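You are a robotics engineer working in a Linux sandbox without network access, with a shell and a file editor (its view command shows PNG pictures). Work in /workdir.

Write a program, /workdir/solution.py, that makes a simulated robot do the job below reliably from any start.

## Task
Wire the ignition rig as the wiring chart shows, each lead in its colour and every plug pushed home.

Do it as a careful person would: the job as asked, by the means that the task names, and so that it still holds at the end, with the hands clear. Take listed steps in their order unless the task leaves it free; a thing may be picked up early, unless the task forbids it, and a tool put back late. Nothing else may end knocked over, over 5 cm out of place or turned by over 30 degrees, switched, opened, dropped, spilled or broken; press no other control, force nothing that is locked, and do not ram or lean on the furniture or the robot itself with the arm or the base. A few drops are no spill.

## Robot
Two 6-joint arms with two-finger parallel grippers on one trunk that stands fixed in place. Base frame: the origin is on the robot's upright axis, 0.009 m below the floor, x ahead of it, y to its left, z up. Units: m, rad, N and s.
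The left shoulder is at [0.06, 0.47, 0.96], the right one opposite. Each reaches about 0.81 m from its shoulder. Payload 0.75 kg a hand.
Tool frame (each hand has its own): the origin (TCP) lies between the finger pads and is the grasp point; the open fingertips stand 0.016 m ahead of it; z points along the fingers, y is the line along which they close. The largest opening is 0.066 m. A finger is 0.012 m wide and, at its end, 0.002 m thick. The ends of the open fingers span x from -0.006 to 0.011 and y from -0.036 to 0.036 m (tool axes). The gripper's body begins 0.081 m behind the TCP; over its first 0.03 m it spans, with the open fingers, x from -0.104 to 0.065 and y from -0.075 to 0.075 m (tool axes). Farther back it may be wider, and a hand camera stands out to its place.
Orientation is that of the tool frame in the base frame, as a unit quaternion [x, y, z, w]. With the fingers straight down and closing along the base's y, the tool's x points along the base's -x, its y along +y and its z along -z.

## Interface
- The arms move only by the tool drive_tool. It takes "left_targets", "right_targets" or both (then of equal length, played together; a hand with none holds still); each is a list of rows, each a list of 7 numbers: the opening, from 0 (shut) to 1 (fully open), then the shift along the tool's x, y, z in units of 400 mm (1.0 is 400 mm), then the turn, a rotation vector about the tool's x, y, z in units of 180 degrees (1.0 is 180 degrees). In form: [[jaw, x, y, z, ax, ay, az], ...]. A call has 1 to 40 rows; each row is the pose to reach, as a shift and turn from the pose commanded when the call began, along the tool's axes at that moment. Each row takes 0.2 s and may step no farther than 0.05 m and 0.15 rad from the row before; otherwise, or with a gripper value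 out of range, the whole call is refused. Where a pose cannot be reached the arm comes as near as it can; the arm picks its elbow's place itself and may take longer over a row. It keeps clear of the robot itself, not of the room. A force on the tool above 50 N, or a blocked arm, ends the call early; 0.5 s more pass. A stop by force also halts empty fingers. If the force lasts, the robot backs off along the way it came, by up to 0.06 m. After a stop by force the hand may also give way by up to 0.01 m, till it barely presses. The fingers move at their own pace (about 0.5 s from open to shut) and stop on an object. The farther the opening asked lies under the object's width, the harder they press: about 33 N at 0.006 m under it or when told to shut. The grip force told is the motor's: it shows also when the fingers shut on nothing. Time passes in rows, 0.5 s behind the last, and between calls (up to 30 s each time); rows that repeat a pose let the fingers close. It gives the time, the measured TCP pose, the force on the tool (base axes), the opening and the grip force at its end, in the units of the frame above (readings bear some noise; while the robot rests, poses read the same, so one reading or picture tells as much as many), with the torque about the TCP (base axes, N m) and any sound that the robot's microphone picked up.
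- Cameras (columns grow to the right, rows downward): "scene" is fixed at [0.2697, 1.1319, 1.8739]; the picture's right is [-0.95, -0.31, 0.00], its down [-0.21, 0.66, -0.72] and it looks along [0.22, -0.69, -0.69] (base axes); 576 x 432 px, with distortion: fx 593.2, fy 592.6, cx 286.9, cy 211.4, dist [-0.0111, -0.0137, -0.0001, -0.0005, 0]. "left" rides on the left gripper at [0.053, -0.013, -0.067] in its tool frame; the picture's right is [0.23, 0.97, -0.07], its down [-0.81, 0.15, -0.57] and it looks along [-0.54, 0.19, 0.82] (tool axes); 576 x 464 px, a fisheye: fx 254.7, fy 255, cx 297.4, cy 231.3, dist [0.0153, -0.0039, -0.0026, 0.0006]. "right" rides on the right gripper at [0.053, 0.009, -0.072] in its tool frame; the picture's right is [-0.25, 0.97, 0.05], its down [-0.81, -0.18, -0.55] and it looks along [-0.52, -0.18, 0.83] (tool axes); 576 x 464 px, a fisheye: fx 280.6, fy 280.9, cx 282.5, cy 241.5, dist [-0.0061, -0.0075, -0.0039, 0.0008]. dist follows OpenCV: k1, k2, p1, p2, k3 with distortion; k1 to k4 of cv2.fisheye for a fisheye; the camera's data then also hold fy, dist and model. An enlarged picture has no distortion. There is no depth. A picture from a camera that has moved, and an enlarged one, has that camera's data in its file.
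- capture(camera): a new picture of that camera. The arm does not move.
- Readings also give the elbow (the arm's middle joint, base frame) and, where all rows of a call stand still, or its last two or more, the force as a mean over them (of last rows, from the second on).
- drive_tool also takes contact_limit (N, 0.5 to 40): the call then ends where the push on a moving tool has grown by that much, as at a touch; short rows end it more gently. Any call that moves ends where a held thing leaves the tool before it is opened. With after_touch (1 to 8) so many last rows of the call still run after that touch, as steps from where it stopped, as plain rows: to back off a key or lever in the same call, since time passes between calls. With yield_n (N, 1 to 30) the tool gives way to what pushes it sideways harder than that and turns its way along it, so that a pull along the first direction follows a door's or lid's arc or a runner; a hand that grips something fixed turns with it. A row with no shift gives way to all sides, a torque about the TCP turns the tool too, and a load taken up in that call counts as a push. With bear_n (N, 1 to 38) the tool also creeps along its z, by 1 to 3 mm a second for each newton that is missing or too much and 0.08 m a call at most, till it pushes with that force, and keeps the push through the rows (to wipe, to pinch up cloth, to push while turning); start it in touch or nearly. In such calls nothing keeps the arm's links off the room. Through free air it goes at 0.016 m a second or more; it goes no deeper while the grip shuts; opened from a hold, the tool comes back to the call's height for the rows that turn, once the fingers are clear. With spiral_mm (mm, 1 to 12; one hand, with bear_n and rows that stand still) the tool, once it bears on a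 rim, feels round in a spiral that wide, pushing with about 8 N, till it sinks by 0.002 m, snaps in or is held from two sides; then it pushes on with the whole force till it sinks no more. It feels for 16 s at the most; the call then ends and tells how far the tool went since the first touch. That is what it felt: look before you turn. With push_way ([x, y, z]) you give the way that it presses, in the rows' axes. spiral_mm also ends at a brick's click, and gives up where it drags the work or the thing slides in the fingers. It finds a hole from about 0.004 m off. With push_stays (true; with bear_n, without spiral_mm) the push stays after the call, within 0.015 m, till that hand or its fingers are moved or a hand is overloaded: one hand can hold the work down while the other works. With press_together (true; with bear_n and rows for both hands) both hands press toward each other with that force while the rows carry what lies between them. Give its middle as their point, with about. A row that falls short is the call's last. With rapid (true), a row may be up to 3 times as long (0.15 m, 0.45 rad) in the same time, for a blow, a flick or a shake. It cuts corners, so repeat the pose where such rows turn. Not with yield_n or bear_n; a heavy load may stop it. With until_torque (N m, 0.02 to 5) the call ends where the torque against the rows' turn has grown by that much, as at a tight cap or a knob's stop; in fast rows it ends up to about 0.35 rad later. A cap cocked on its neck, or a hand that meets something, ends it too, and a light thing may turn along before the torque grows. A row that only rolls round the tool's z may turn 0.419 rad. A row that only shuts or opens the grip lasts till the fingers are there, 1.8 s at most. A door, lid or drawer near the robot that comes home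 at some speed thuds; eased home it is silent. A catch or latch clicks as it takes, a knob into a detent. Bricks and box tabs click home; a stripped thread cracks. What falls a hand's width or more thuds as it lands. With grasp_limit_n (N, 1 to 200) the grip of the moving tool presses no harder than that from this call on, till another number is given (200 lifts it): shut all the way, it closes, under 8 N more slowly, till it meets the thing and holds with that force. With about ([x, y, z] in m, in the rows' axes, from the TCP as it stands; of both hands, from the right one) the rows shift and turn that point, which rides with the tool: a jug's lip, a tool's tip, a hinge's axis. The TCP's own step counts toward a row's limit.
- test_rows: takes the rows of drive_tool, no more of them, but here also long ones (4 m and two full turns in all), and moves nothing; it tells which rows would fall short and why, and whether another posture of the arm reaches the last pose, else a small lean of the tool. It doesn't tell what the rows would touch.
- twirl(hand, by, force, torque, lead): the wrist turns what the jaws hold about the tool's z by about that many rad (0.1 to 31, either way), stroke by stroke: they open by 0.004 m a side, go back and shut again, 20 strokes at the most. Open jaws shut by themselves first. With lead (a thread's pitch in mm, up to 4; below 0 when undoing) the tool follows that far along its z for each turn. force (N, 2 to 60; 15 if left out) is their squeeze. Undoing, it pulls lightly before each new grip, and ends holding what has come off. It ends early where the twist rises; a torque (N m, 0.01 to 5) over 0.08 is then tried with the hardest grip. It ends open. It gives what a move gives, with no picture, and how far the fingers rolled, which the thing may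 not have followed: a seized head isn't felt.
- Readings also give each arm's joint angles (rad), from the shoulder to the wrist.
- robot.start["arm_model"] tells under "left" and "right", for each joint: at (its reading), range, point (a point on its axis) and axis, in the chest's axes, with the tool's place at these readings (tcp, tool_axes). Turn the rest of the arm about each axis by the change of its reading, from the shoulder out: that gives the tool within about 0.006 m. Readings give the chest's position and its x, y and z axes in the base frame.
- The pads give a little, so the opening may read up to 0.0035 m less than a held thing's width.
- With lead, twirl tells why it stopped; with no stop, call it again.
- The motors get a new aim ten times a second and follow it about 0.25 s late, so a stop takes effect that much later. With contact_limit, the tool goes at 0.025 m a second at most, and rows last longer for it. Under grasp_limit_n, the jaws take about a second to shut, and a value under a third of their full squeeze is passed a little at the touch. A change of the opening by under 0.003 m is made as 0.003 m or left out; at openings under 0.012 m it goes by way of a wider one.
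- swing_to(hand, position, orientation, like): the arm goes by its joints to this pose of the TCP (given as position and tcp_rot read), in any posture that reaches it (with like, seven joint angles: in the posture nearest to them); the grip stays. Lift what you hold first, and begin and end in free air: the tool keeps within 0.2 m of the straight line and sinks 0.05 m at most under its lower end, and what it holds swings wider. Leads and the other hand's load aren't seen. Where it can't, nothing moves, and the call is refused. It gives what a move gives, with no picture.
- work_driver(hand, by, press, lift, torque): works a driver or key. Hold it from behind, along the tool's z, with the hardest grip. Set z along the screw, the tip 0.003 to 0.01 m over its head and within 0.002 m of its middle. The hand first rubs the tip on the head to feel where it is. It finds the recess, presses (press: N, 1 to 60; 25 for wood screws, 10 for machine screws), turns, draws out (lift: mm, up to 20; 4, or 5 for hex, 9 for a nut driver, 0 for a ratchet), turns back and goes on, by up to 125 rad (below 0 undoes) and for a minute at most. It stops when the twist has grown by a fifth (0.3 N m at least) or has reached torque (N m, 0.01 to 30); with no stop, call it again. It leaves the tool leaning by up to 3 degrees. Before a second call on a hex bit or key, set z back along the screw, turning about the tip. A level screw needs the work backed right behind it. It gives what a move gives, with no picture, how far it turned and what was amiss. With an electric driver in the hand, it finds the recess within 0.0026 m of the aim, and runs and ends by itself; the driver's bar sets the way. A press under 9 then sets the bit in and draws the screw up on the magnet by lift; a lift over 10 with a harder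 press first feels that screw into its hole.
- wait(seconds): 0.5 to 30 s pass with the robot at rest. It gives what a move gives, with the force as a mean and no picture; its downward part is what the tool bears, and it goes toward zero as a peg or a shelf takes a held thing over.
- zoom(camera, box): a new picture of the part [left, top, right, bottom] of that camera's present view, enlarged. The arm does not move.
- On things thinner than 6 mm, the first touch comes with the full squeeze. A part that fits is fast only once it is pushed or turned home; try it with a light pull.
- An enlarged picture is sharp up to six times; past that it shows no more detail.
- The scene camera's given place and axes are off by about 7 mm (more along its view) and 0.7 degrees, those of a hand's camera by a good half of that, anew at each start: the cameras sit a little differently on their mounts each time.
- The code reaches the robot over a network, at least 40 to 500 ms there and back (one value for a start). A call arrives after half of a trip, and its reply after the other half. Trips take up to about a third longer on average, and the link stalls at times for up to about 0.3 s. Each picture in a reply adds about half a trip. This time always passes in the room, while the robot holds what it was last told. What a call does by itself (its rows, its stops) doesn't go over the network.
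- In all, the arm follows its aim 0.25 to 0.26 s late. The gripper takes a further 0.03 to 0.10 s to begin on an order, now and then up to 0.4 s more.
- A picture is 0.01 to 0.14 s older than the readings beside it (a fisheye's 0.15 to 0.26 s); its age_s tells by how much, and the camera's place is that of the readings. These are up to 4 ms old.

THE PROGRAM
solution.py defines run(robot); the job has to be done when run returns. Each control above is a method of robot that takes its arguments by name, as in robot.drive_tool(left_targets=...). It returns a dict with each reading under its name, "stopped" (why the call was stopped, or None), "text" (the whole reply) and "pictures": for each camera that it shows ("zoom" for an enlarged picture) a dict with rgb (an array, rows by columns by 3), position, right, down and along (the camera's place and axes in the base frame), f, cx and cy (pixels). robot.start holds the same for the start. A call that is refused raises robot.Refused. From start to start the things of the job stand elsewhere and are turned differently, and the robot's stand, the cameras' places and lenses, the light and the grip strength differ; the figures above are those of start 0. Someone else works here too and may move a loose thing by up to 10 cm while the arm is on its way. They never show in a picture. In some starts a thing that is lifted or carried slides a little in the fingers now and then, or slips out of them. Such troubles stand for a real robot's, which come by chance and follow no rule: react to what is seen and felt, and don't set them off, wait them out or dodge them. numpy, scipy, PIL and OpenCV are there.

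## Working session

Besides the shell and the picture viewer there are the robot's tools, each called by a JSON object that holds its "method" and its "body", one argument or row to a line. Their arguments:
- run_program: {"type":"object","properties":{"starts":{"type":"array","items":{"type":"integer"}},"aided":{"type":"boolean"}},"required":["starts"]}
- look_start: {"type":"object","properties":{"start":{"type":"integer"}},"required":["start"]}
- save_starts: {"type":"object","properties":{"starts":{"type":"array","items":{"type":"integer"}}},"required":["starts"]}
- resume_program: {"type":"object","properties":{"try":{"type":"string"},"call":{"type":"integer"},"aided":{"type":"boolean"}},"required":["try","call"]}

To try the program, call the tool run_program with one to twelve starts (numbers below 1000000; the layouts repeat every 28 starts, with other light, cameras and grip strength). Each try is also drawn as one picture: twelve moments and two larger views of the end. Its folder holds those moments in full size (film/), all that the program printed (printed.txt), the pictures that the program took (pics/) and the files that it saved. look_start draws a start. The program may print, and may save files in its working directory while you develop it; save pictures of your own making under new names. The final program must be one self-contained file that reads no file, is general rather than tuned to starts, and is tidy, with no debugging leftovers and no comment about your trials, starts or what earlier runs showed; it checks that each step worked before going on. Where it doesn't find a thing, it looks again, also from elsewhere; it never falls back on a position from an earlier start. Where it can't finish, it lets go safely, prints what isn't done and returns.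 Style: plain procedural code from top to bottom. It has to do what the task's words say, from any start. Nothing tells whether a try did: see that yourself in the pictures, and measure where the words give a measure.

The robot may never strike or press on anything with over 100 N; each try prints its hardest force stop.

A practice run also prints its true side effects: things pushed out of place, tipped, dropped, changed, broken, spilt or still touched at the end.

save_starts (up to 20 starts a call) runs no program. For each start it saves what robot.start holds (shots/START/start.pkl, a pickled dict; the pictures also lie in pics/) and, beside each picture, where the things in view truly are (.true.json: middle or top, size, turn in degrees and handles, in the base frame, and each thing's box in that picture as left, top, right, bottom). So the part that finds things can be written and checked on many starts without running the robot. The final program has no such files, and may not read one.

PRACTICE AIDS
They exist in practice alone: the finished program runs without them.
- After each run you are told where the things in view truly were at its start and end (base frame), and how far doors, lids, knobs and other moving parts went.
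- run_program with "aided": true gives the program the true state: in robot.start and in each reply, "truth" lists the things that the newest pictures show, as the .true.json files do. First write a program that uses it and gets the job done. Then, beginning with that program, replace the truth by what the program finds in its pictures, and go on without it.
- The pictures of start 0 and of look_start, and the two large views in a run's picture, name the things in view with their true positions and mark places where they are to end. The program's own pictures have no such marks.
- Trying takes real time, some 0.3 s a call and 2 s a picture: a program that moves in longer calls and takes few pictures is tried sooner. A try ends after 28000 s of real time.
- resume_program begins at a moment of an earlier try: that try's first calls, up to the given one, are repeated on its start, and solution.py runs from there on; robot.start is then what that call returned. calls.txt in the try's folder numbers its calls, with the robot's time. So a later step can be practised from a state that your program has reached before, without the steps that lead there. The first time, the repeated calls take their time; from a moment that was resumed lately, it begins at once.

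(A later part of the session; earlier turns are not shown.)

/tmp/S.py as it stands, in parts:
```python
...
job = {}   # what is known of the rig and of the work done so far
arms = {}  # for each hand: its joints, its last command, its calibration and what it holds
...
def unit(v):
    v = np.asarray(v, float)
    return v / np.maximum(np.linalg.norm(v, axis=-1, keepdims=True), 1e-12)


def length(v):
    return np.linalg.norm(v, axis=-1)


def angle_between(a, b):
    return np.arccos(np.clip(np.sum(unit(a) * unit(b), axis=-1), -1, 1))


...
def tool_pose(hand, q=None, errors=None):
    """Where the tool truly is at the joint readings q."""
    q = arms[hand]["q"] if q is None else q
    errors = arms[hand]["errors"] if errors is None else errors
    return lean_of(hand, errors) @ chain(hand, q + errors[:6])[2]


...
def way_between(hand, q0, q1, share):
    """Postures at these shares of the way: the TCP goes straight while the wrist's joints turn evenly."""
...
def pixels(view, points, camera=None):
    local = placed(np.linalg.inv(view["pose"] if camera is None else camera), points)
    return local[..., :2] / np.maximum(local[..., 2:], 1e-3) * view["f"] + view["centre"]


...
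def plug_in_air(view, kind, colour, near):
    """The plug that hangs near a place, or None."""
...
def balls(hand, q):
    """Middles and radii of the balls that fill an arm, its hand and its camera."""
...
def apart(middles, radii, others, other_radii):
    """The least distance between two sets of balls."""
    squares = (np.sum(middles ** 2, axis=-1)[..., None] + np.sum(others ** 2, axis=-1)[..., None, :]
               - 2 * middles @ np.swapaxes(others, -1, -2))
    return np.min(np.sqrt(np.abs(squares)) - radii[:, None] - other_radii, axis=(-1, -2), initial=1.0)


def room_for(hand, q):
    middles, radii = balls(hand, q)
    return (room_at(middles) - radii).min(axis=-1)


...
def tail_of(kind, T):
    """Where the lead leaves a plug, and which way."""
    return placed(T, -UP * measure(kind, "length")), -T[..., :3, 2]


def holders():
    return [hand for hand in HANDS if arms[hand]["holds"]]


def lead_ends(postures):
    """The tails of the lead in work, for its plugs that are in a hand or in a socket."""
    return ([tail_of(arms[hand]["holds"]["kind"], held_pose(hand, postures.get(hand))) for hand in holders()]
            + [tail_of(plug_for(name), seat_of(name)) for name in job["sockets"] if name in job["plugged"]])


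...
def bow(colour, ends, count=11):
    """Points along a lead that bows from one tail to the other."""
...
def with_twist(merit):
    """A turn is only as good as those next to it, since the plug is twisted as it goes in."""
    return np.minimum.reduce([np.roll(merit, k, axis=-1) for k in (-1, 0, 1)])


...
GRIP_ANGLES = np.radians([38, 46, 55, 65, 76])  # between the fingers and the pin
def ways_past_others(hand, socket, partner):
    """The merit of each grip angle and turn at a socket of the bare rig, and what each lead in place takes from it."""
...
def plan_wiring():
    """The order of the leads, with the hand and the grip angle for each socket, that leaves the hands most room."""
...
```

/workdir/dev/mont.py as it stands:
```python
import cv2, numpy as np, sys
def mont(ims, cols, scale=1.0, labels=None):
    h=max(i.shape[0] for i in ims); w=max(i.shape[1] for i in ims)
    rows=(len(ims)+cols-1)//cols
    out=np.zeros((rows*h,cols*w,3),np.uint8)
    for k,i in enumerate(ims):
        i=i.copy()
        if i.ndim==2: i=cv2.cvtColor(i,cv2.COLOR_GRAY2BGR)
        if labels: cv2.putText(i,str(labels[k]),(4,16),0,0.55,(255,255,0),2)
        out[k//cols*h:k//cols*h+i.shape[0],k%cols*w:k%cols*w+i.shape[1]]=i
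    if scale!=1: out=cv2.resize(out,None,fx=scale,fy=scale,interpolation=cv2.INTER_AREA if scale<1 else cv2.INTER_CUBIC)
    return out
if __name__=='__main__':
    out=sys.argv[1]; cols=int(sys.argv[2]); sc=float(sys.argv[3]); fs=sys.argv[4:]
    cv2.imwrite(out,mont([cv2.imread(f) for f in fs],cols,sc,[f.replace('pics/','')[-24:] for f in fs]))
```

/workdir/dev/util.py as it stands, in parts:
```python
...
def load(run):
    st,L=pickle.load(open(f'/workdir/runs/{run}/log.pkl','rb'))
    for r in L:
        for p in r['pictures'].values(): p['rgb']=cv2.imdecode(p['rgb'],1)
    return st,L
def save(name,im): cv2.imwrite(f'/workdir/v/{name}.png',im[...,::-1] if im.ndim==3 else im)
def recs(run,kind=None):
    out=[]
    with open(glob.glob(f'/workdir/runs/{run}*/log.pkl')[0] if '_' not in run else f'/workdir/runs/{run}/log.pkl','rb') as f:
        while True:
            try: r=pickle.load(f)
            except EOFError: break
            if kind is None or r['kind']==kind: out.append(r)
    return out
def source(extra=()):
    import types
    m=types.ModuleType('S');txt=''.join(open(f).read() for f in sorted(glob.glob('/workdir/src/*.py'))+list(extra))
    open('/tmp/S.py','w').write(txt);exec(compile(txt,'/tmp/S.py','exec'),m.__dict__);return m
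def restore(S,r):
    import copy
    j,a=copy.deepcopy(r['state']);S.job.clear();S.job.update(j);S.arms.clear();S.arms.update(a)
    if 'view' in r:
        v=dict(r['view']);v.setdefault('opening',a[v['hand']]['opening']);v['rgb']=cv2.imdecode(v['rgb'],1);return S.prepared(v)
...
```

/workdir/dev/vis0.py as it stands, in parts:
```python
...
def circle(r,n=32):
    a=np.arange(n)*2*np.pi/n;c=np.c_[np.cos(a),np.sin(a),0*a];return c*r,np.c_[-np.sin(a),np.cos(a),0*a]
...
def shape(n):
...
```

View /workdir/runs/020_start0/film.png

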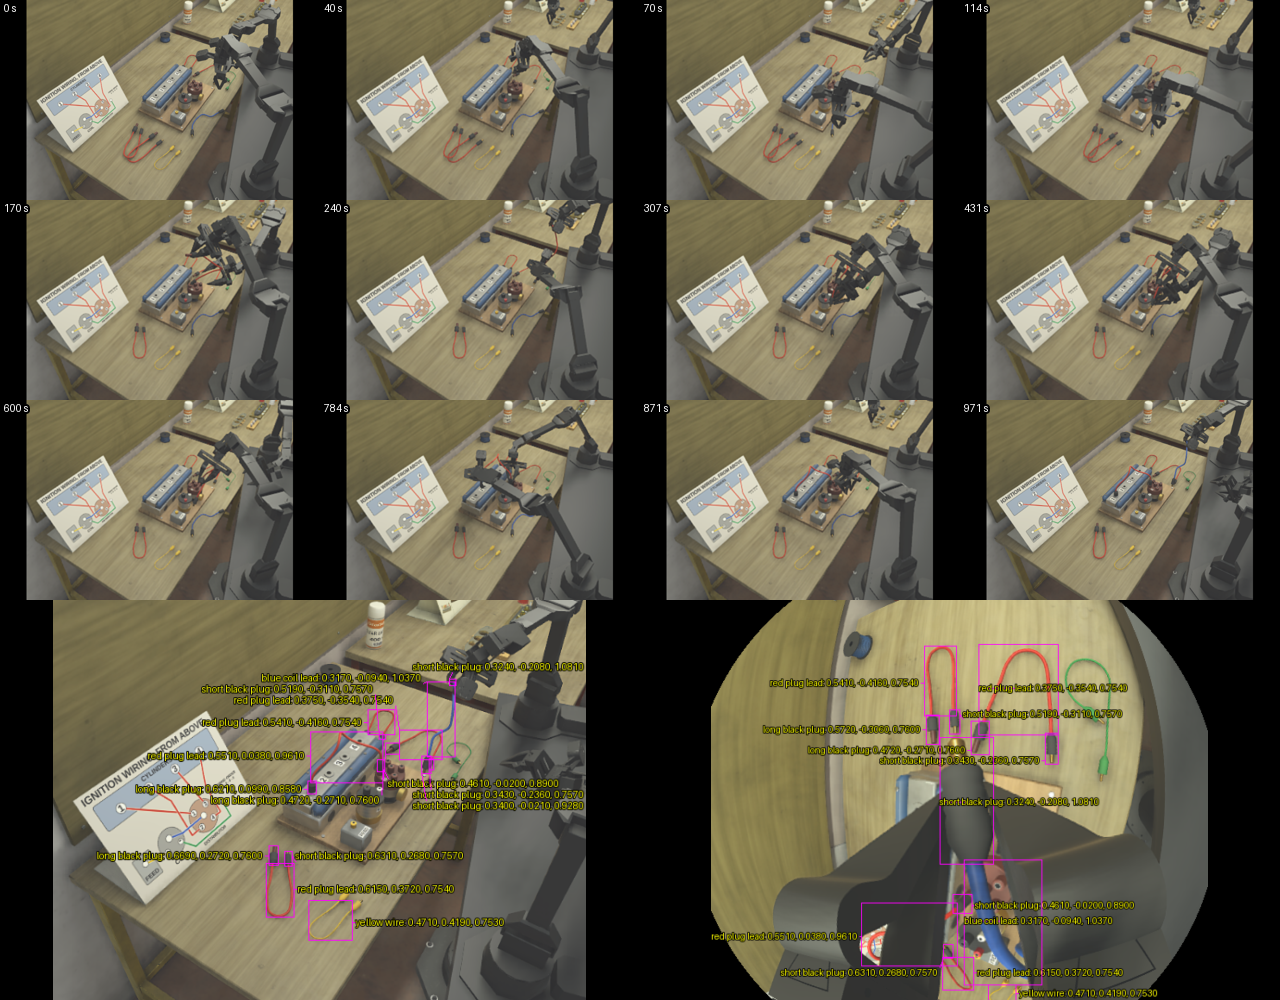

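```bash
cd /workdir && sed -n '5,75p' runs/020_start0/log.txt | cut -c1-150; grep -n 'hold ' runs/020_start0/log.txt | tail -32 | cut -c1-120
```

```text
[44 122s r106] MARK pick_up left
[52 131s r115]  hold left fit 0.62 39.7 0.9 19.1 phi 77.8 open 19.2
[53 133s r119] MARK hold_up left
[55 149s r148] MARK take_hanging right
[59 161s r162]  hold left fit 0.63 39.3 0.5 19.5 phi 78.4 open 19.2
[63 166s r172]   rest [0.4477 0.0895 0.969 ] [ 0.56 -0.02 -0.83]
[63 166s r172]   hangs off red 79.6 -25.5 28.7 tail (array([0.4097, 0.1876, 1.2231]), array([-0.6761, -0.7025, -0.2222]))
[68 174s r183]   rest [0.4458 0.0888 0.9691] [ 0.56 -0.02 -0.83]
[72 178s r192]   rest [0.444  0.0867 0.9646] [ 0.57 -0.05 -0.82]
[78 185s r207]   rest [0.4415 0.0837 0.961 ] [ 0.56 -0.08 -0.82]
[84 191s r221]   rest [0.4378 0.0813 0.9573] [ 0.55 -0.12 -0.83]
[88 196s r231]  hold right fit 0.59 29.5 -1.6 22.0 phi 47.5 open 14.1
[88 196s r231] MARK let_hang left
[91 207s r261]  hold right fit 0.65 29.4 -1.6 22.1 phi 47.2 open 14.1
[93 212s r269] MARK take_hanging left
[97 221s r282]  hold right fit 0.66 29.6 -1.6 21.9 phi 47.7 open 13.9
[101 226s r293]   rest [ 0.3161 -0.171   0.8846] [ 0.1  -0.25 -0.96]
[101 226s r293]   hangs off red 29.5 -40.3 3.1 tail (array([ 0.3108, -0.2382,  1.1548]), array([-0.2345,  0.9404,  0.2462]))
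[106 237s r307]   rest [ 0.3163 -0.1719  0.8845] [ 0.11 -0.25 -0.96]
[110 242s r318]   rest [ 0.3158 -0.1724  0.8842] [ 0.1  -0.26 -0.96]
[113 245s r325]  hold left fit 0.63 32.1 1.7 40.0 phi 40.7 open 20.1
[113 245s r325] MARK let_hang right
[116 257s r354]  hold left fit 0.67 32.4 1.7 40.4 phi 41.5 open 20.1
[118 263s r363] MARK take_hanging right
[122 271s r376]  hold left fit 0.67 32.5 1.6 40.3 phi 41.7 open 20.1
[126 279s r388]  hold left fit 0.68 32.6 1.5 40.3 phi 42.0 open 20.1
[130 284s r398]   rest [0.4015 0.192  0.9292] [ 0.19  0.43 -0.88]
[130 284s r398]   hangs off red 50.4 53.6 35.2 tail (array([0.377 , 0.2436, 1.1461]), array([-0.2518, -0.9051,  0.3427]))
[135 294s r411]   rest [0.4008 0.1914 0.9294] [ 0.18  0.43 -0.88]
[141 304s r435]   rest [0.4044 0.2014 0.9326] [ 0.07  0.46 -0.88]
[147 311s r451]   rest [0.4086 0.2044 0.9328] [-0.02  0.45 -0.89]
[151 315s r460]   rest [0.4126 0.2061 0.9331] [-0.09  0.43 -0.9 ]
[156 321s r475]  hold right fit 0.58 21.0 0.6 29.9 phi 49.2 open 15.6
[156 321s r475] MARK let_hang right
[158 325s r485]  hold left fit 0.69 32.8 1.3 40.0 phi 42.5 open 20.1
[160 331s r493] MARK take_hanging right
[164 340s r506]  hold left fit 0.65 32.4 1.3 39.3 phi 41.0 open 19.9
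[168 345s r516]   rest [0.3993 0.193  0.9291] [ 0.18  0.43 -0.89]
[168 345s r516]   hangs off red 54.0 55.6 31.6 tail (array([0.3723, 0.2432, 1.149 ]), array([-0.2557, -0.8993,  0.3547]))
[173 356s r529]   rest [0.3991 0.1912 0.9284] [ 0.18  0.43 -0.88]
[179 364s r549]   rest [0.4039 0.2034 0.9319] [ 0.08  0.47 -0.88]
[183 368s r558]   rest [0.4043 0.209  0.9315] [-0.03  0.47 -0.88]
[188 373s r570]   rest [0.4064 0.2124 0.932 ] [-0.1   0.44 -0.89]
[192 378s r581]  hold right fit 0.67 22.8 -0.3 29.3 phi 48.9 open 15.3
[192 378s r581] MARK let_hang right
[194 382s r590]  hold left fit 0.68 33.1 1.1 38.6 phi 42.2 open 19.9
[196 387s r599] MARK take_hanging right
[200 396s r613]  hold left fit 0.68 33.2 1.0 38.5 phi 42.3 open 19.9
[204 401s r624]   rest [0.4013 0.1944 0.9262] [ 0.18  0.43 -0.89]
[204 401s r624]   hangs off red 52.9 55.6 31.4 tail (array([0.3727, 0.2443, 1.1473]), array([-0.2387, -0.9099,  0.3392]))
[209 412s r638]   rest [0.4005 0.1926 0.9257] [ 0.18  0.44 -0.88]
[221 430s r683]   rest [0.4056 0.205  0.9297] [ 0.08  0.47 -0.88]
[225 435s r693]   rest [0.4071 0.2056 0.9285] [-0.02  0.46 -0.89]
[231 441s r709]   rest [0.412  0.2065 0.9273] [-0.07  0.44 -0.9 ]
[235 446s r721]  hold right fit 0.62 19.2 0.1 31.2 phi 48.7 open 15.4
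[235 446s r721] MARK let_hang right
[237 450s r731]  hold left fit 0.68 34.3 0.9 38.5 phi 45.2 open 19.8
[239 456s r740] MARK take_hanging right
[243 465s r754]  hold left fit 0.66 33.7 0.8 37.9 phi 43.2 open 19.8
[247 473s r766]  hold left fit 0.65 33.8 0.8 37.8 phi 43.3 open 19.8
[251 478s r775]   rest [0.4031 0.1961 0.9233] [ 0.17  0.44 -0.88]
[251 478s r775]   hangs off red 53.5 56.6 29.7 tail (array([0.371 , 0.2447, 1.1467]), array([-0.218 , -0.9196,  0.3269]))
[256 488s r788]   rest [0.4016 0.1948 0.9241] [ 0.17  0.44 -0.88]
[262 498s r811]   rest [0.4055 0.2067 0.9282] [ 0.06  0.47 -0.88]
[268 505s r828]   rest [0.4045 0.2115 0.9301] [-0.05  0.46 -0.89]
[274 512s r845]   rest [0.4057 0.2146 0.9313] [-0.13  0.43 -0.89]
[278 516s r856]  hold right fit 0.67 22.5 -0.0 28.7 phi 49.2 open 15.4
[278 516s r856] MARK wire red
[278 516s r856] MARK let_hang right
[280 520s r865]  hold left fit 0.65 34.1 0.7 37.5 phi 43.8 open 19.6
[282 526s r875] MARK take_hanging right
64:[247 473s r766]  hold left fit 0.65 33.8 0.8 37.8 phi 43.3 open 19.8
71:[278 516s r856]  hold right fit 0.67 22.5 -0.0 28.7 phi 49.2 open 15.4
74:[280 520s r865]  hold left fit 0.65 34.1 0.7 37.5 phi 43.8 open 19.6
76:[286 535s r888]  hold left fit 0.66 34.0 0.7 37.5 phi 43.8 open 19.6
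77:[290 542s r901]  hold left fit 0.66 34.8 0.7 38.0 phi 46.4 open 19.6
84:[320 584s r989]  hold right fit 0.59 19.4 -0.0 30.1 phi 49.5 open 15.4
86:[322 588s r1000]  hold left fit 0.66 34.3 0.7 37.3 phi 44.5 open 19.5
88:[328 602s r1026]  hold left fit 0.69 34.8 0.6 36.7 phi 45.2 open 19.3
95:[356 640s r1103]  hold right fit 0.69 22.8 -0.4 28.7 phi 49.2 open 15.3
97:[358 644s r1112]  hold left fit 0.67 35.8 0.7 37.1 phi 48.5 open 19.3
99:[364 659s r1135]  hold left fit 0.70 35.9 0.7 36.9 phi 48.6 open 19.3
106:[393 699s r1214]  hold right fit 0.66 20.3 0.5 30.7 phi 48.9 open 15.6
108:[395 703s r1223]  hold left fit 0.67 35.8 0.7 36.9 phi 48.5 open 19.2
110:[401 718s r1244]  hold left fit 0.68 36.0 0.7 36.8 phi 48.8 open 19.2
111:[405 726s r1255]  hold left fit 0.67 36.1 0.7 36.8 phi 49.1 open 19.2
118:[432 762s r1320]  hold right fit 0.61 22.9 -0.5 27.9 phi 49.3 open 15.1
122:[436 775s r1346]  hold right fit 0.83 23.0 -0.4 27.8 phi 49.2 open 16.2
132:[445 784s r1362]  hold right fit 0.88 22.7 -0.4 28.1 phi 48.5 open 16.2
134:[447 786s r1366]  hold right fit 0.88 22.7 -0.4 28.1 phi 48.5 open 16.2
136:[449 792s r1378]  hold right fit 0.82 22.7 -0.3 28.1 phi 48.6 open 16.2
139:[451 797s r1389]  hold right fit 0.84 22.6 -0.3 28.1 phi 48.4 open 16.2
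144:[460 817s r1417]  hold left fit 0.94 39.4 0.1 31.4 phi 53.3 open 20.3
155:[470 828s r1435]  hold left fit 0.92 39.3 0.2 31.5 phi 53.0 open 20.4
157:[472 833s r1447]  hold left fit 0.87 38.8 0.4 32.2 phi 52.1 open 20.3
159:[474 838s r1457]  hold left fit 0.83 38.8 0.5 32.0 phi 52.4 open 20.3
161:[476 843s r1467]  hold left fit 0.82 38.6 0.5 32.0 phi 52.0 open 20.3
164:[478 849s r1478]  hold left fit 0.54 40.5 -0.2 29.7 phi 52.6 open 20.4
171:[496 882s r1507]  hold left fit 0.57 27.6 1.2 11.9 phi 88.0 open 14.5
174:[504 914s r1550]  hold left fit 0.71 27.4 1.2 14.0 phi 85.4 open 14.4
180:[524 938s r1585]  hold right fit 0.60 25.1 -0.2 25.5 phi 46.2 open 14.9
182:[527 949s r1604]  hold right fit 0.75 23.9 -0.6 26.4 phi 42.3 open 14.9
184:[534 965s r1626]  hold right fit 0.74 24.0 -0.7 26.3 phi 42.4 open 14.7
```

```bash
cd /workdir && cat > dev/views.py <<'EOF'
# usage: views.py run from to [cols scale] [who filter]
from util import *
run,a,b=sys.argv[1],int(sys.argv[2]),int(sys.argv[3])
cols=int(sys.argv[4]) if len(sys.argv)>4 else 4
side=int(sys.argv[5]) if len(sys.argv)>5 else 320
flt=sys.argv[6] if len(sys.argv)>6 else ''
ims=[]
for r in recs(run,'view'):
    if a<=r['n']<=b and (not flt or any(f in r['who'][:1] for f in flt.split(','))):
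        im=cv2.imdecode(r['view']['rgb'],1);s=side/max(im.shape[:2]);im=cv2.resize(im,None,fx=s,fy=s,interpolation=cv2.INTER_AREA)
        c=np.zeros((side,side,3),np.uint8);c[:im.shape[0],:im.shape[1]]=np.clip(im*1.25,0,255)[:side,:side]
        cv2.putText(c,'%d %s %s'%(r['n'],r['view']['hand'][0],r['who'][0]),(3,14),0,.5,(0,255,255),1,cv2.LINE_AA);ims.append(c)
while len(ims)%cols: ims.append(ims[0]*0)
save('views',np.vstack([np.hstack(ims[i:i+cols]) for i in range(0,len(ims),cols)]))
EOF
cd dev && python3 views.py 020_start0 120 156 5 256 && cp ../v/views.png ../v/views_a.png && python3 views.py 020_start18 58 80 4 300
```

```text
(no output)
```

View /workdir/v/views_a.png

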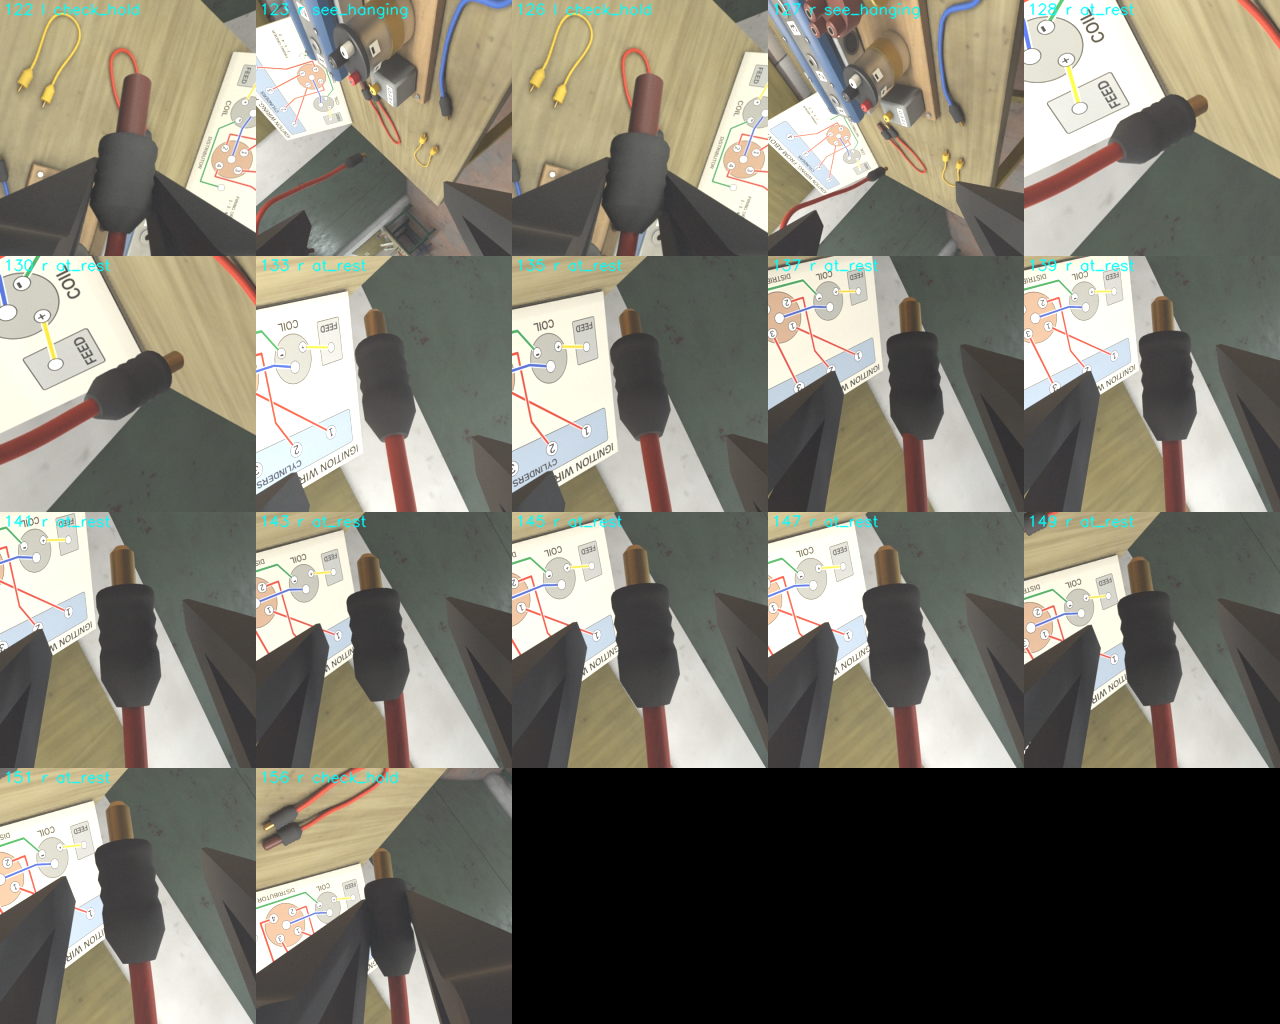

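View /workdir/v/views.png

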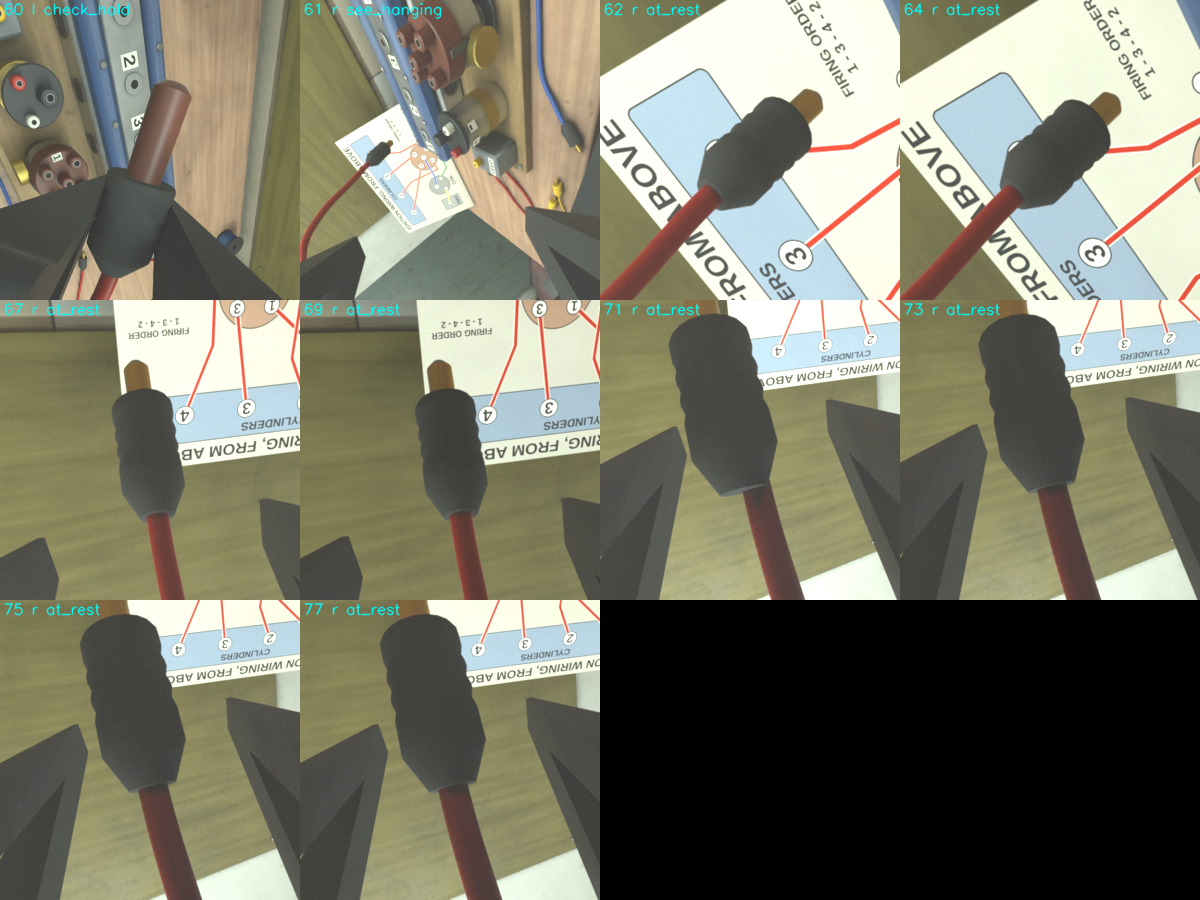

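```bash
cd /workdir/dev && cat > t.py <<'EOF'
from util import *
S=source()
R=recs('020_start7')
for r in R:
    if r['n']>=81 and r['kind']=='send':
        for h,a in r['arms'].items(): print(r['n'],h,'q',a['q'],'cmd',a['command'],a['force'])
    if r['n']>=81 and r['kind']=='call': print(r['n'],r['name'],r['reply']['time_s'],r['reply']['left_position'],r['reply']['right_position'],r['reply'].get('stopped'),[k for k in r['reply'] if not k.startswith(('left','right'))])
r=R[-1];restore(S,r)
print(S.apart(*S.balls('left',S.arms['left']['q']),*S.balls('right',S.arms['right']['q'])),S.room_for('left',S.arms['left']['q']),S.arms['left']['range'])
EOF
python3 t.py; sed -n 80,86p ../runs/020_start7/calls.txt | cut -c1-300; python3 mont.py ../v/m.png 2 1 $(ls ../runs/020_start7/film/* | tail -4) ; ls ../runs/020_start7/film/ ../v/m*
```

```text
82 drive_tool 206.3 [0.3128, 0.0937, 1.02] [0.3283, -0.0642, 0.9928] None ['stopped', 'time_s', 'chest position', 'chest axes']
82 left q [ 0.865   0.0624  1.7077  0.3178  0.9775 -1.7279] cmd [ 0.8587  0.0662  1.7182  0.3168  0.9865 -1.7492] [ 2.4 -5.4 10. ]
82 right q [ 1.2303  0.1622  1.8164 -0.9269  0.8255  0.8692] cmd [ 1.209   0.1086  1.8094 -0.9331  0.8242  0.8884] [ 3.1 17.4 -9.6]
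83 drive_tool 212.1 [0.3001, -0.1154, 0.9669] [0.3319, -0.2542, 1.1114] None ['stopped', 'time_s', 'chest position', 'chest axes']
83 left q [ 0.9361  0.6674  1.33    1.4612  0.885  -1.8197] cmd [ 0.9614  0.705   1.3391  1.4296  0.8743 -1.8223] [-2.6  9.4 19.9]
83 right q [ 1.0014  0.0135  1.5124 -0.6145  1.7834 -0.7122] cmd [ 1.0043 -0.0338  1.4573 -0.6144  1.7726 -0.6902] [ -4.6  -7.5 -25.7]
84 swing_to 213.1 [0.3027, -0.1165, 0.9804] [0.3333, -0.2519, 1.1186] None ['stopped', 'time_s', 'chest position', 'chest axes']
0.05291799076315094 0.047999999999999994 [[-3.0543  3.0543]
 [-1.8151  1.2217]
 [ 0.0349  3.1067]
 [-3.0543  3.0543]
 [-1.8326  2.1991]
 [-3.0543  3.0543]]
80 201.3 s drive_tool
81 201.5 s zoom
82 206.3 s drive_tool
83 212.1 s drive_tool
84 213.1 s swing_to
../v/m.png

../runs/020_start7/film/:
00_0s.png
01_17s.png
02_40s.png
03_53s.png
04_65s.png
05_86s.png
06_98s.png
07_118s.png
08_139s.png
09_158s.png
10_198s.png
11_213s.png
```

```bash
cd /workdir && python3 -c "
import cv2
im=cv2.imread('runs/020_start7/film.png');print(im.shape);cv2.imwrite('v/m.png',im[400:])"
```

```text
(1000, 1280, 3)
```

View /workdir/v/m.png

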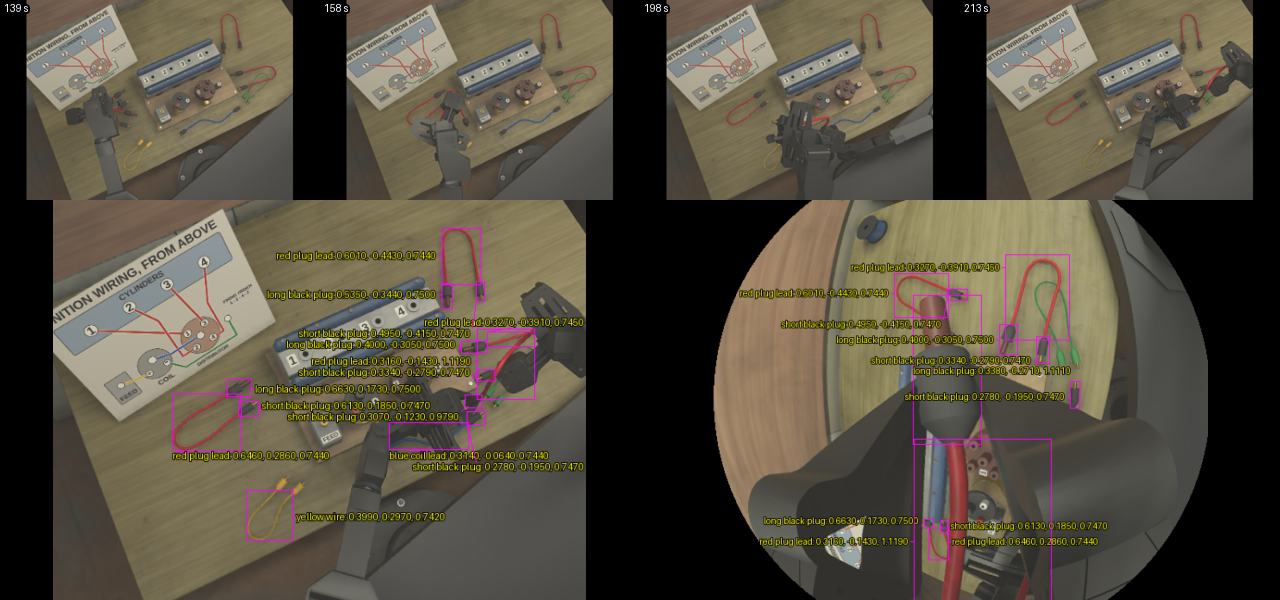

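```bash
cd /workdir/dev && cat > t.py <<'EOF'
from util import *
S=source()
ims=[]
for run,ns in (('020_start0',(60,98,123,127,505,535)),('020_start18',(61,)),('020_start7',(64,))):
    V=recs(run,'view')
    for i,r in enumerate(V):
        if r['n'] not in ns: continue
        # plug pose from the following at_rest view
        r2=[x for x in V[i:] if x['who'][0]=='at_rest'][1];v2=restore(S,r2);h=v2['hand'];kind=S.job['holds'][h]['kind']
        p=S.plug_in_air(v2,kind,S.job['colour'],r2['target'])
        v=restore(S,r);im=np.clip(v['rgb']*1.3,0,255).astype(np.uint8)
        if p is None: print('none',run,r['n']);continue
        a=S.tail_of(kind,p['pose']);b=S.lead_ends({})[0]
        def dr(P,c):
            for u in S.pixels(v,P): cv2.circle(im,tuple(np.rint(u).astype(int)),2,c,-1)
        dr(S.bow(S.job['colour'],[a,b],25),(0,255,0))
        s=np.arange(1,13)*.01;th0=S.angle_between(a[1],S.UP);out=S.unit(a[1]*[1,1,0])
        dr(a[0]+a[1]*s[:,None],(255,255,0))
        th=th0*np.cosh((s+.015)/.12)/np.cosh(.02/.12)
        dr(a[0]+np.cumsum(out*np.sin(th)[:,None]+S.UP*np.cos(th)[:,None],0)*.01,(0,255,255))
        cv2.putText(im,'%s %d %.0f'%(run,r['n'],np.degrees(th0)),(5,20),0,.6,(255,255,255),2)
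        ims.append(cv2.resize(im,(400,400),interpolation=cv2.INTER_AREA))
while len(ims)%4: ims.append(ims[0]*0)
save('m',np.vstack([np.hstack(ims[i:i+4]) for i in range(0,len(ims),4)]))
EOF
python3 t.py
```

```text
(no output)
```

View /workdir/v/m.png

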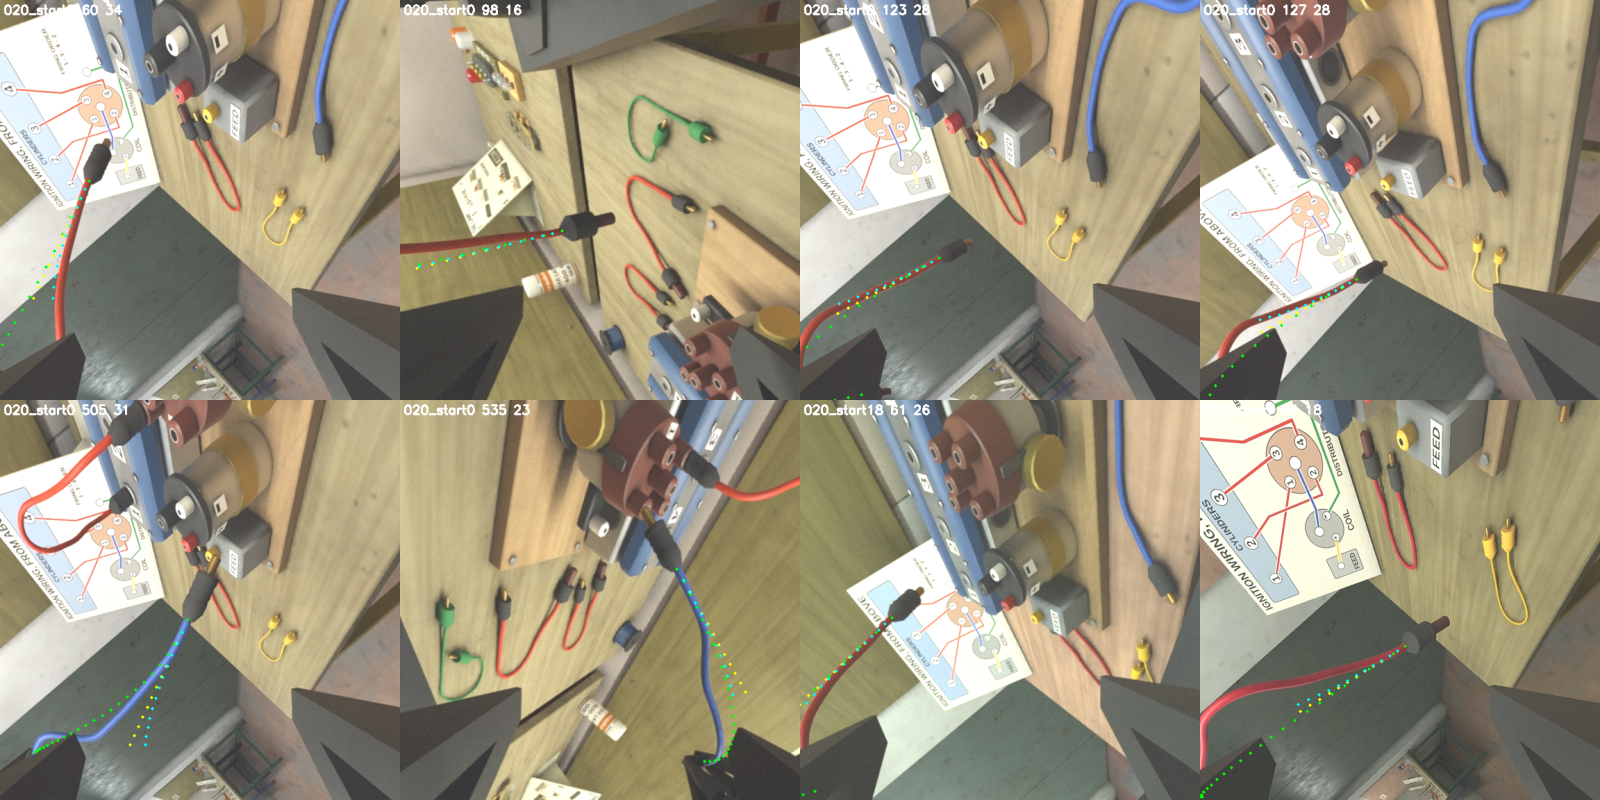

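```bash
cd /workdir
cd dev && cat > t1.py <<'EOF'
from util import *
import time
S=source()
r=[r for r in recs('010','mark')][0];restore(S,r);S.job.update(sockets=[],plugged=[],leads=np.zeros((0,3)))
for h in S.HANDS: S.arms[h]['errors']*=0;S.arms[h]['holds']=None
R=pickle.load(open('rigs.pkl','rb'))
for s in (0,57,9,18,26):
    S.job['rig']=np.array(R[s]);t=time.time();r=S.plan_wiring();done=[]
    print(s)
    for c,a,b in r:
        out=''
        for x,y in ((a,b),(b,a)):
            bare,l=S.ways_past_others(x[0],x[1],y[1]);m=S.with_twist(bare-l[done].sum(0)).max(1)+15*(S.GRIP_ANGLES-S.GRIP_ANGLES[1])**2
            out+='  %s:%-17s'%(x[0][0],x[1])+' '.join('%5.1f'%v for v in m)
        print(out)
        done.append([i for i,w in enumerate(S.WIRING) if a[1] in w][0])
EOF
python3 t1.py
```

```text
0
  r:coil plus         -inf   4.6   4.5   4.6   4.1  l:feed               5.5   5.4   5.6   5.5   5.5
  r:near left tower    5.5   5.6   5.6   5.7   5.5  l:cylinder 2         1.4   2.7   0.6  -inf  -inf
  r:far left tower     4.2   4.8   4.9   4.6  -inf  l:cylinder 1         4.3   4.7   4.6   2.4  -inf
  r:centre tower       2.3   2.4   2.5   2.7   2.4  l:coil tower         0.9   0.4   0.3   0.5  -inf
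  r:far right tower    2.9   3.0   3.3   3.9   3.1  r:cylinder 3         5.2   5.2   3.8  -inf  -inf
  l:near right tower   2.6   2.4   2.6   3.1   3.0  r:cylinder 4         5.7   5.7   5.7   5.6  -inf
  l:coil minus         3.3   3.6   3.9   4.4   4.4  r:points             3.5   5.1   5.5   5.6   4.4
57
  r:far right tower    5.6   5.3   5.1   5.2   5.3  l:cylinder 3         5.5   5.3  -inf  -inf  -inf
  r:far left tower     2.1   3.3   3.9   3.1  -inf  l:cylinder 1         5.6   5.6   5.6   5.4  -inf
  r:centre tower       2.2   2.3   1.8   1.9   2.2  l:coil tower         5.6   5.6   5.7   5.8   5.8
  r:near left tower    2.3   2.1   2.2   2.5   2.3  l:cylinder 2         1.3   1.5  -inf  -inf  -inf
  l:near right tower   2.3   2.2   2.3   2.8   2.6  r:cylinder 4        -inf   5.0   4.6   3.4  -inf
  l:coil plus          4.1   4.1   4.1   3.8   3.2  l:feed               5.3   5.5   5.6   5.6   5.4
  l:coil minus         3.3   3.7   3.8   4.3   4.3  r:points             3.6   5.3   5.4   5.5   5.3
9
  r:near left tower    5.5   5.5   5.6   5.7   5.6  l:cylinder 2         5.5   5.3   4.4  -inf  -inf
  r:far left tower     3.8   4.3   4.4   3.9   1.1  l:cylinder 1         5.6   5.6   5.7   5.4  -inf
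  r:centre tower       1.5   1.3   1.2   2.1   1.7  l:coil tower         5.6   5.6   5.7   5.8   5.7
  r:far right tower    1.8   1.8   2.2   2.4   2.1  r:cylinder 3         4.8   5.3  -0.4  -inf  -inf
  r:near right tower   1.7   1.3   1.7   2.4   2.2  r:cylinder 4         5.7   5.6   5.6   4.9  -inf
  l:coil minus         3.8   3.8   3.9   4.4   4.2  r:points             4.0   5.4   5.5   5.6   5.5
  r:coil plus          2.6   2.5   2.4   2.1   1.8  l:feed               5.5   5.6   5.6   5.7   5.3
18
  r:near left tower    5.5   5.6   5.6   5.7   5.6  l:cylinder 2         5.7   5.5   4.7  -inf  -inf
  r:far left tower     3.6   4.4   4.8   4.2  -inf  l:cylinder 1         5.6   5.6   5.7   5.4  -inf
  r:centre tower       2.7   2.6   2.6   2.6   2.7  l:coil tower         5.5   5.6   5.7   5.8   5.8
  r:far right tower    3.2   3.0   2.9   3.2   3.4  r:cylinder 3        -inf   4.2  -2.5  -inf  -inf
  r:near right tower   3.7   3.1   3.0   3.6   3.8  r:cylinder 4         5.5   5.3   5.3   4.7  -inf
  r:coil plus         -0.9   2.5   3.5   3.7   2.7  l:feed               5.5   5.6   5.6   5.7   5.5
  l:coil minus         3.3   4.3   4.7   4.7   4.8  r:points             3.6   5.5   5.5   5.6   5.6
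26
  r:far left tower     5.5   5.6   5.6   5.5   4.9  r:cylinder 1         1.2   3.0   2.6  -inf  -inf
  l:near left tower   -inf  -inf   3.9   4.1   4.1  r:cylinder 2         1.6   3.4   1.7  -inf  -inf
  r:centre tower       2.3   2.3   2.4   2.6   1.7  l:coil tower         5.0   5.1   5.0   5.2   5.2
  r:far right tower    2.8   2.6   2.8   3.5   2.7  r:cylinder 3         5.7   5.7   4.7  -inf  -inf
  r:near right tower   1.8   1.7   2.1   2.8   2.5  r:cylinder 4         5.7   5.7   5.7   5.4  -inf
  l:coil minus         3.3   3.7   3.6   3.6   3.8  r:points             3.6   5.4   5.5   5.6   5.2
  r:coil plus          3.5   3.2   3.1   2.9   2.4  l:feed               5.4   5.3   5.3   5.5   5.0
```

```bash
cd /workdir/dev && cat > t.py <<'EOF'
from util import *
S=source()
def show(run,n0,n1):
    R=recs(run);m=[r for r in R if r['kind']=='mark' and r['n']==n0][0];restore(S,m)
    q={h:S.arms[h]['q'] for h in S.HANDS};print(run,m['name'])
    for r in R:
        if r['kind']=='send' and n0<r['n']<=n1:
            q1=dict(q,**{h:a['q'] for h,a in r['arms'].items()})
            w={h:S.way_between(h,q[h],q1[h],np.linspace(0,1,6)) for h in S.HANDS};q=q1
            e=S.lead_ends(w);P=S.bow(S.job['colour'],e,21)
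            print('  chord',S.length(e[0][0]-e[1][0]).round(2))
            for k,h in enumerate(S.holders()):
                M,rad=S.balls(h,w[h]);on=S.unit(e[1-k][0]-e[k][0]);T=S.tool_pose(h,w[h])
                print('  ',h[0],'clear',(S.apart(M[:,40:],rad[40:],P,0)*1000).round(),'on x',np.sum(on*T[:,:3,0],1).round(1),'y',np.sum(on*T[:,:3,1],1).round(1),'z',np.sum(on*T[:,:3,2],1).round(1))
show('020_start7',81,83);show('020_start0',88,90);show('020_start0',113,115);show('020_start0',432,434);show('020_start0',524,526)
EOF
python3 t.py
```

```text
020_start7 let_hang left
  chord [0.27 0.22 0.18 0.15 0.13 0.14]
   l clear [83. 83. 83. 83. 83. 83.] on x [-0.6 -0.5 -0.5 -0.4 -0.3 -0.3] y [-0.4 -0.3 -0.1  0.1  0.5  0.7] z [0.7 0.8 0.9 0.9 0.8 0.6]
   r clear [ -4. -14. -11.  -7.   1.  11.] on x [-0.9 -0.9 -0.9 -0.9 -0.8 -0.7] y [0.2 0.2 0.2 0.4 0.6 0.8] z [-0.3 -0.4 -0.4 -0.3 -0.2 -0.1]
  chord [0.14 0.13 0.13 0.14 0.15 0.17]
   l clear [83. 83. 78. 77. 81. 83.] on x [-0.3 -0.3 -0.5 -0.6 -0.8 -0.9] y [0.7 0.8 0.8 0.7 0.5 0.4] z [0.6 0.5 0.4 0.4 0.3 0.3]
   r clear [11. -0. -6. -5.  2. 11.] on x [-0.7 -0.7 -0.8 -0.8 -0.9 -0.9] y [0.8 0.7 0.7 0.6 0.5 0.3] z [-0.1 -0.1 -0.1  0.   0.1  0.2]
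020_start0 let_hang left
  chord [0.25 0.21 0.18 0.16 0.16 0.18]
   l clear [79. 79. 79. 78. 73. 70.] on x [-0.7 -0.6 -0.4 -0.3 -0.2 -0.3] y [-0.1  0.1  0.4  0.6  0.8  0.9] z [0.7 0.8 0.8 0.7 0.5 0.3]
   r clear [ -2. -12. -14.  -6.   2.  12.] on x [-1.  -1.  -1.  -0.9 -0.8 -0.7] y [-0.1 -0.   0.1  0.3  0.6  0.7] z [-0.1 -0.2 -0.2 -0.2 -0.2 -0.1]
  chord [0.18 0.18 0.18 0.19 0.21 0.23]
   l clear [70. 62. 57. 58. 63. 70.] on x [-0.3 -0.4 -0.6 -0.7 -0.9 -1. ] y [0.9 0.9 0.8 0.7 0.5 0.3] z [ 0.3  0.2  0.1  0.  -0.   0. ]
   r clear [12.  6.  9. 18. 28. 44.] on x [-0.7 -0.6 -0.6 -0.7 -0.7 -0.8] y [0.7 0.8 0.8 0.7 0.6 0.4] z [-0.1 -0.1 -0.1  0.1  0.3  0.5]
020_start0 let_hang right
  chord [0.23 0.18 0.15 0.15 0.18 0.23]
   l clear [-1. -8.  1. 18. 44. 51.] on x [-1.  -1.  -1.  -0.8 -0.7 -0.6] y [ 0.2  0.2  0.1 -0.  -0.2 -0.3] z [-0.2 -0.   0.3  0.6  0.7  0.7]
   r clear [45. 13.  1.  2.  9. 24.] on x [-0.7 -0.8 -0.9 -0.8 -0.7 -0.7] y [ 0.3  0.1 -0.2 -0.5 -0.7 -0.7] z [ 0.6  0.6  0.5  0.2 -0.1 -0.3]
  chord [0.23 0.23 0.22 0.22 0.23 0.23]
   l clear [51. 49. 46. 45. 44. 43.] on x [-0.6 -0.6 -0.7 -0.7 -0.8 -0.8] y [-0.3 -0.3 -0.4 -0.4 -0.4 -0.4] z [0.7 0.7 0.6 0.6 0.5 0.4]
   r clear [ 24.  12.   1.  -8. -15.  -9.] on x [-0.7 -0.7 -0.8 -0.8 -0.9 -0.9] y [-0.7 -0.6 -0.5 -0.4 -0.3 -0.1] z [-0.3 -0.3 -0.4 -0.4 -0.4 -0.4]
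020_start0 bring_both right far left tower cylinder 1
  chord [0.18 0.18 0.18 0.19 0.21 0.24]
   l clear [51. 40. 32. 28. 32. 50.] on x [-0.6 -0.7 -0.8 -0.8 -0.9 -0.9] y [-0.1 -0.1 -0.2 -0.2 -0.2 -0.2] z [0.8 0.7 0.6 0.5 0.4 0.4]
   r clear [ -8. -11.  -6.   3.  16.  41.] on x [-0.5 -0.6 -0.7 -0.8 -0.8 -0.9] y [0.7 0.7 0.7 0.6 0.5 0.4] z [-0.4 -0.3 -0.2  0.   0.2  0.3]
  chord [0.24 0.23 0.21 0.2  0.2  0.2 ]
   l clear [50. 44. 42. 47. 55. 56.] on x [-0.9 -0.8 -0.7 -0.6 -0.5 -0.4] y [-0.2 -0.3 -0.4 -0.5 -0.6 -0.8] z [0.4 0.5 0.5 0.6 0.6 0.5]
   r clear [41. 33. 33. 37. 47. 57.] on x [-0.9 -0.9 -0.9 -0.9 -0.7 -0.5] y [ 0.4  0.2 -0.1 -0.3 -0.5 -0.7] z [0.3 0.3 0.4 0.4 0.4 0.4]
020_start0 let_hang left
  chord [0.22 0.18 0.16 0.16 0.17 0.19]
   l clear [82. 82. 82. 82. 82. 82.] on x [-0.8 -0.8 -0.7 -0.6 -0.5 -0.5] y [-0.3 -0.   0.2  0.5  0.7  0.8] z [0.5 0.6 0.7 0.6 0.5 0.3]
   r clear [25.  2. -6. 10. 27. 44.] on x [-0.9 -0.9 -0.9 -0.9 -0.8 -0.8] y [-0.3 -0.2  0.   0.2  0.5  0.6] z [-0.4 -0.4 -0.4 -0.4 -0.3 -0.2]
  chord [0.19 0.18 0.17 0.17 0.17 0.18]
   l clear [82. 82. 82. 82. 82. 82.] on x [-0.5 -0.6 -0.6 -0.7 -0.8 -0.9] y [0.8 0.8 0.7 0.6 0.5 0.3] z [0.3 0.3 0.3 0.3 0.2 0.2]
   r clear [44. 40. 35. 35. 39. 46.] on x [-0.8 -0.8 -0.8 -0.8 -0.9 -0.9] y [0.6 0.6 0.6 0.6 0.5 0.4] z [-0.2 -0.1 -0.1  0.   0.2  0.3]
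```

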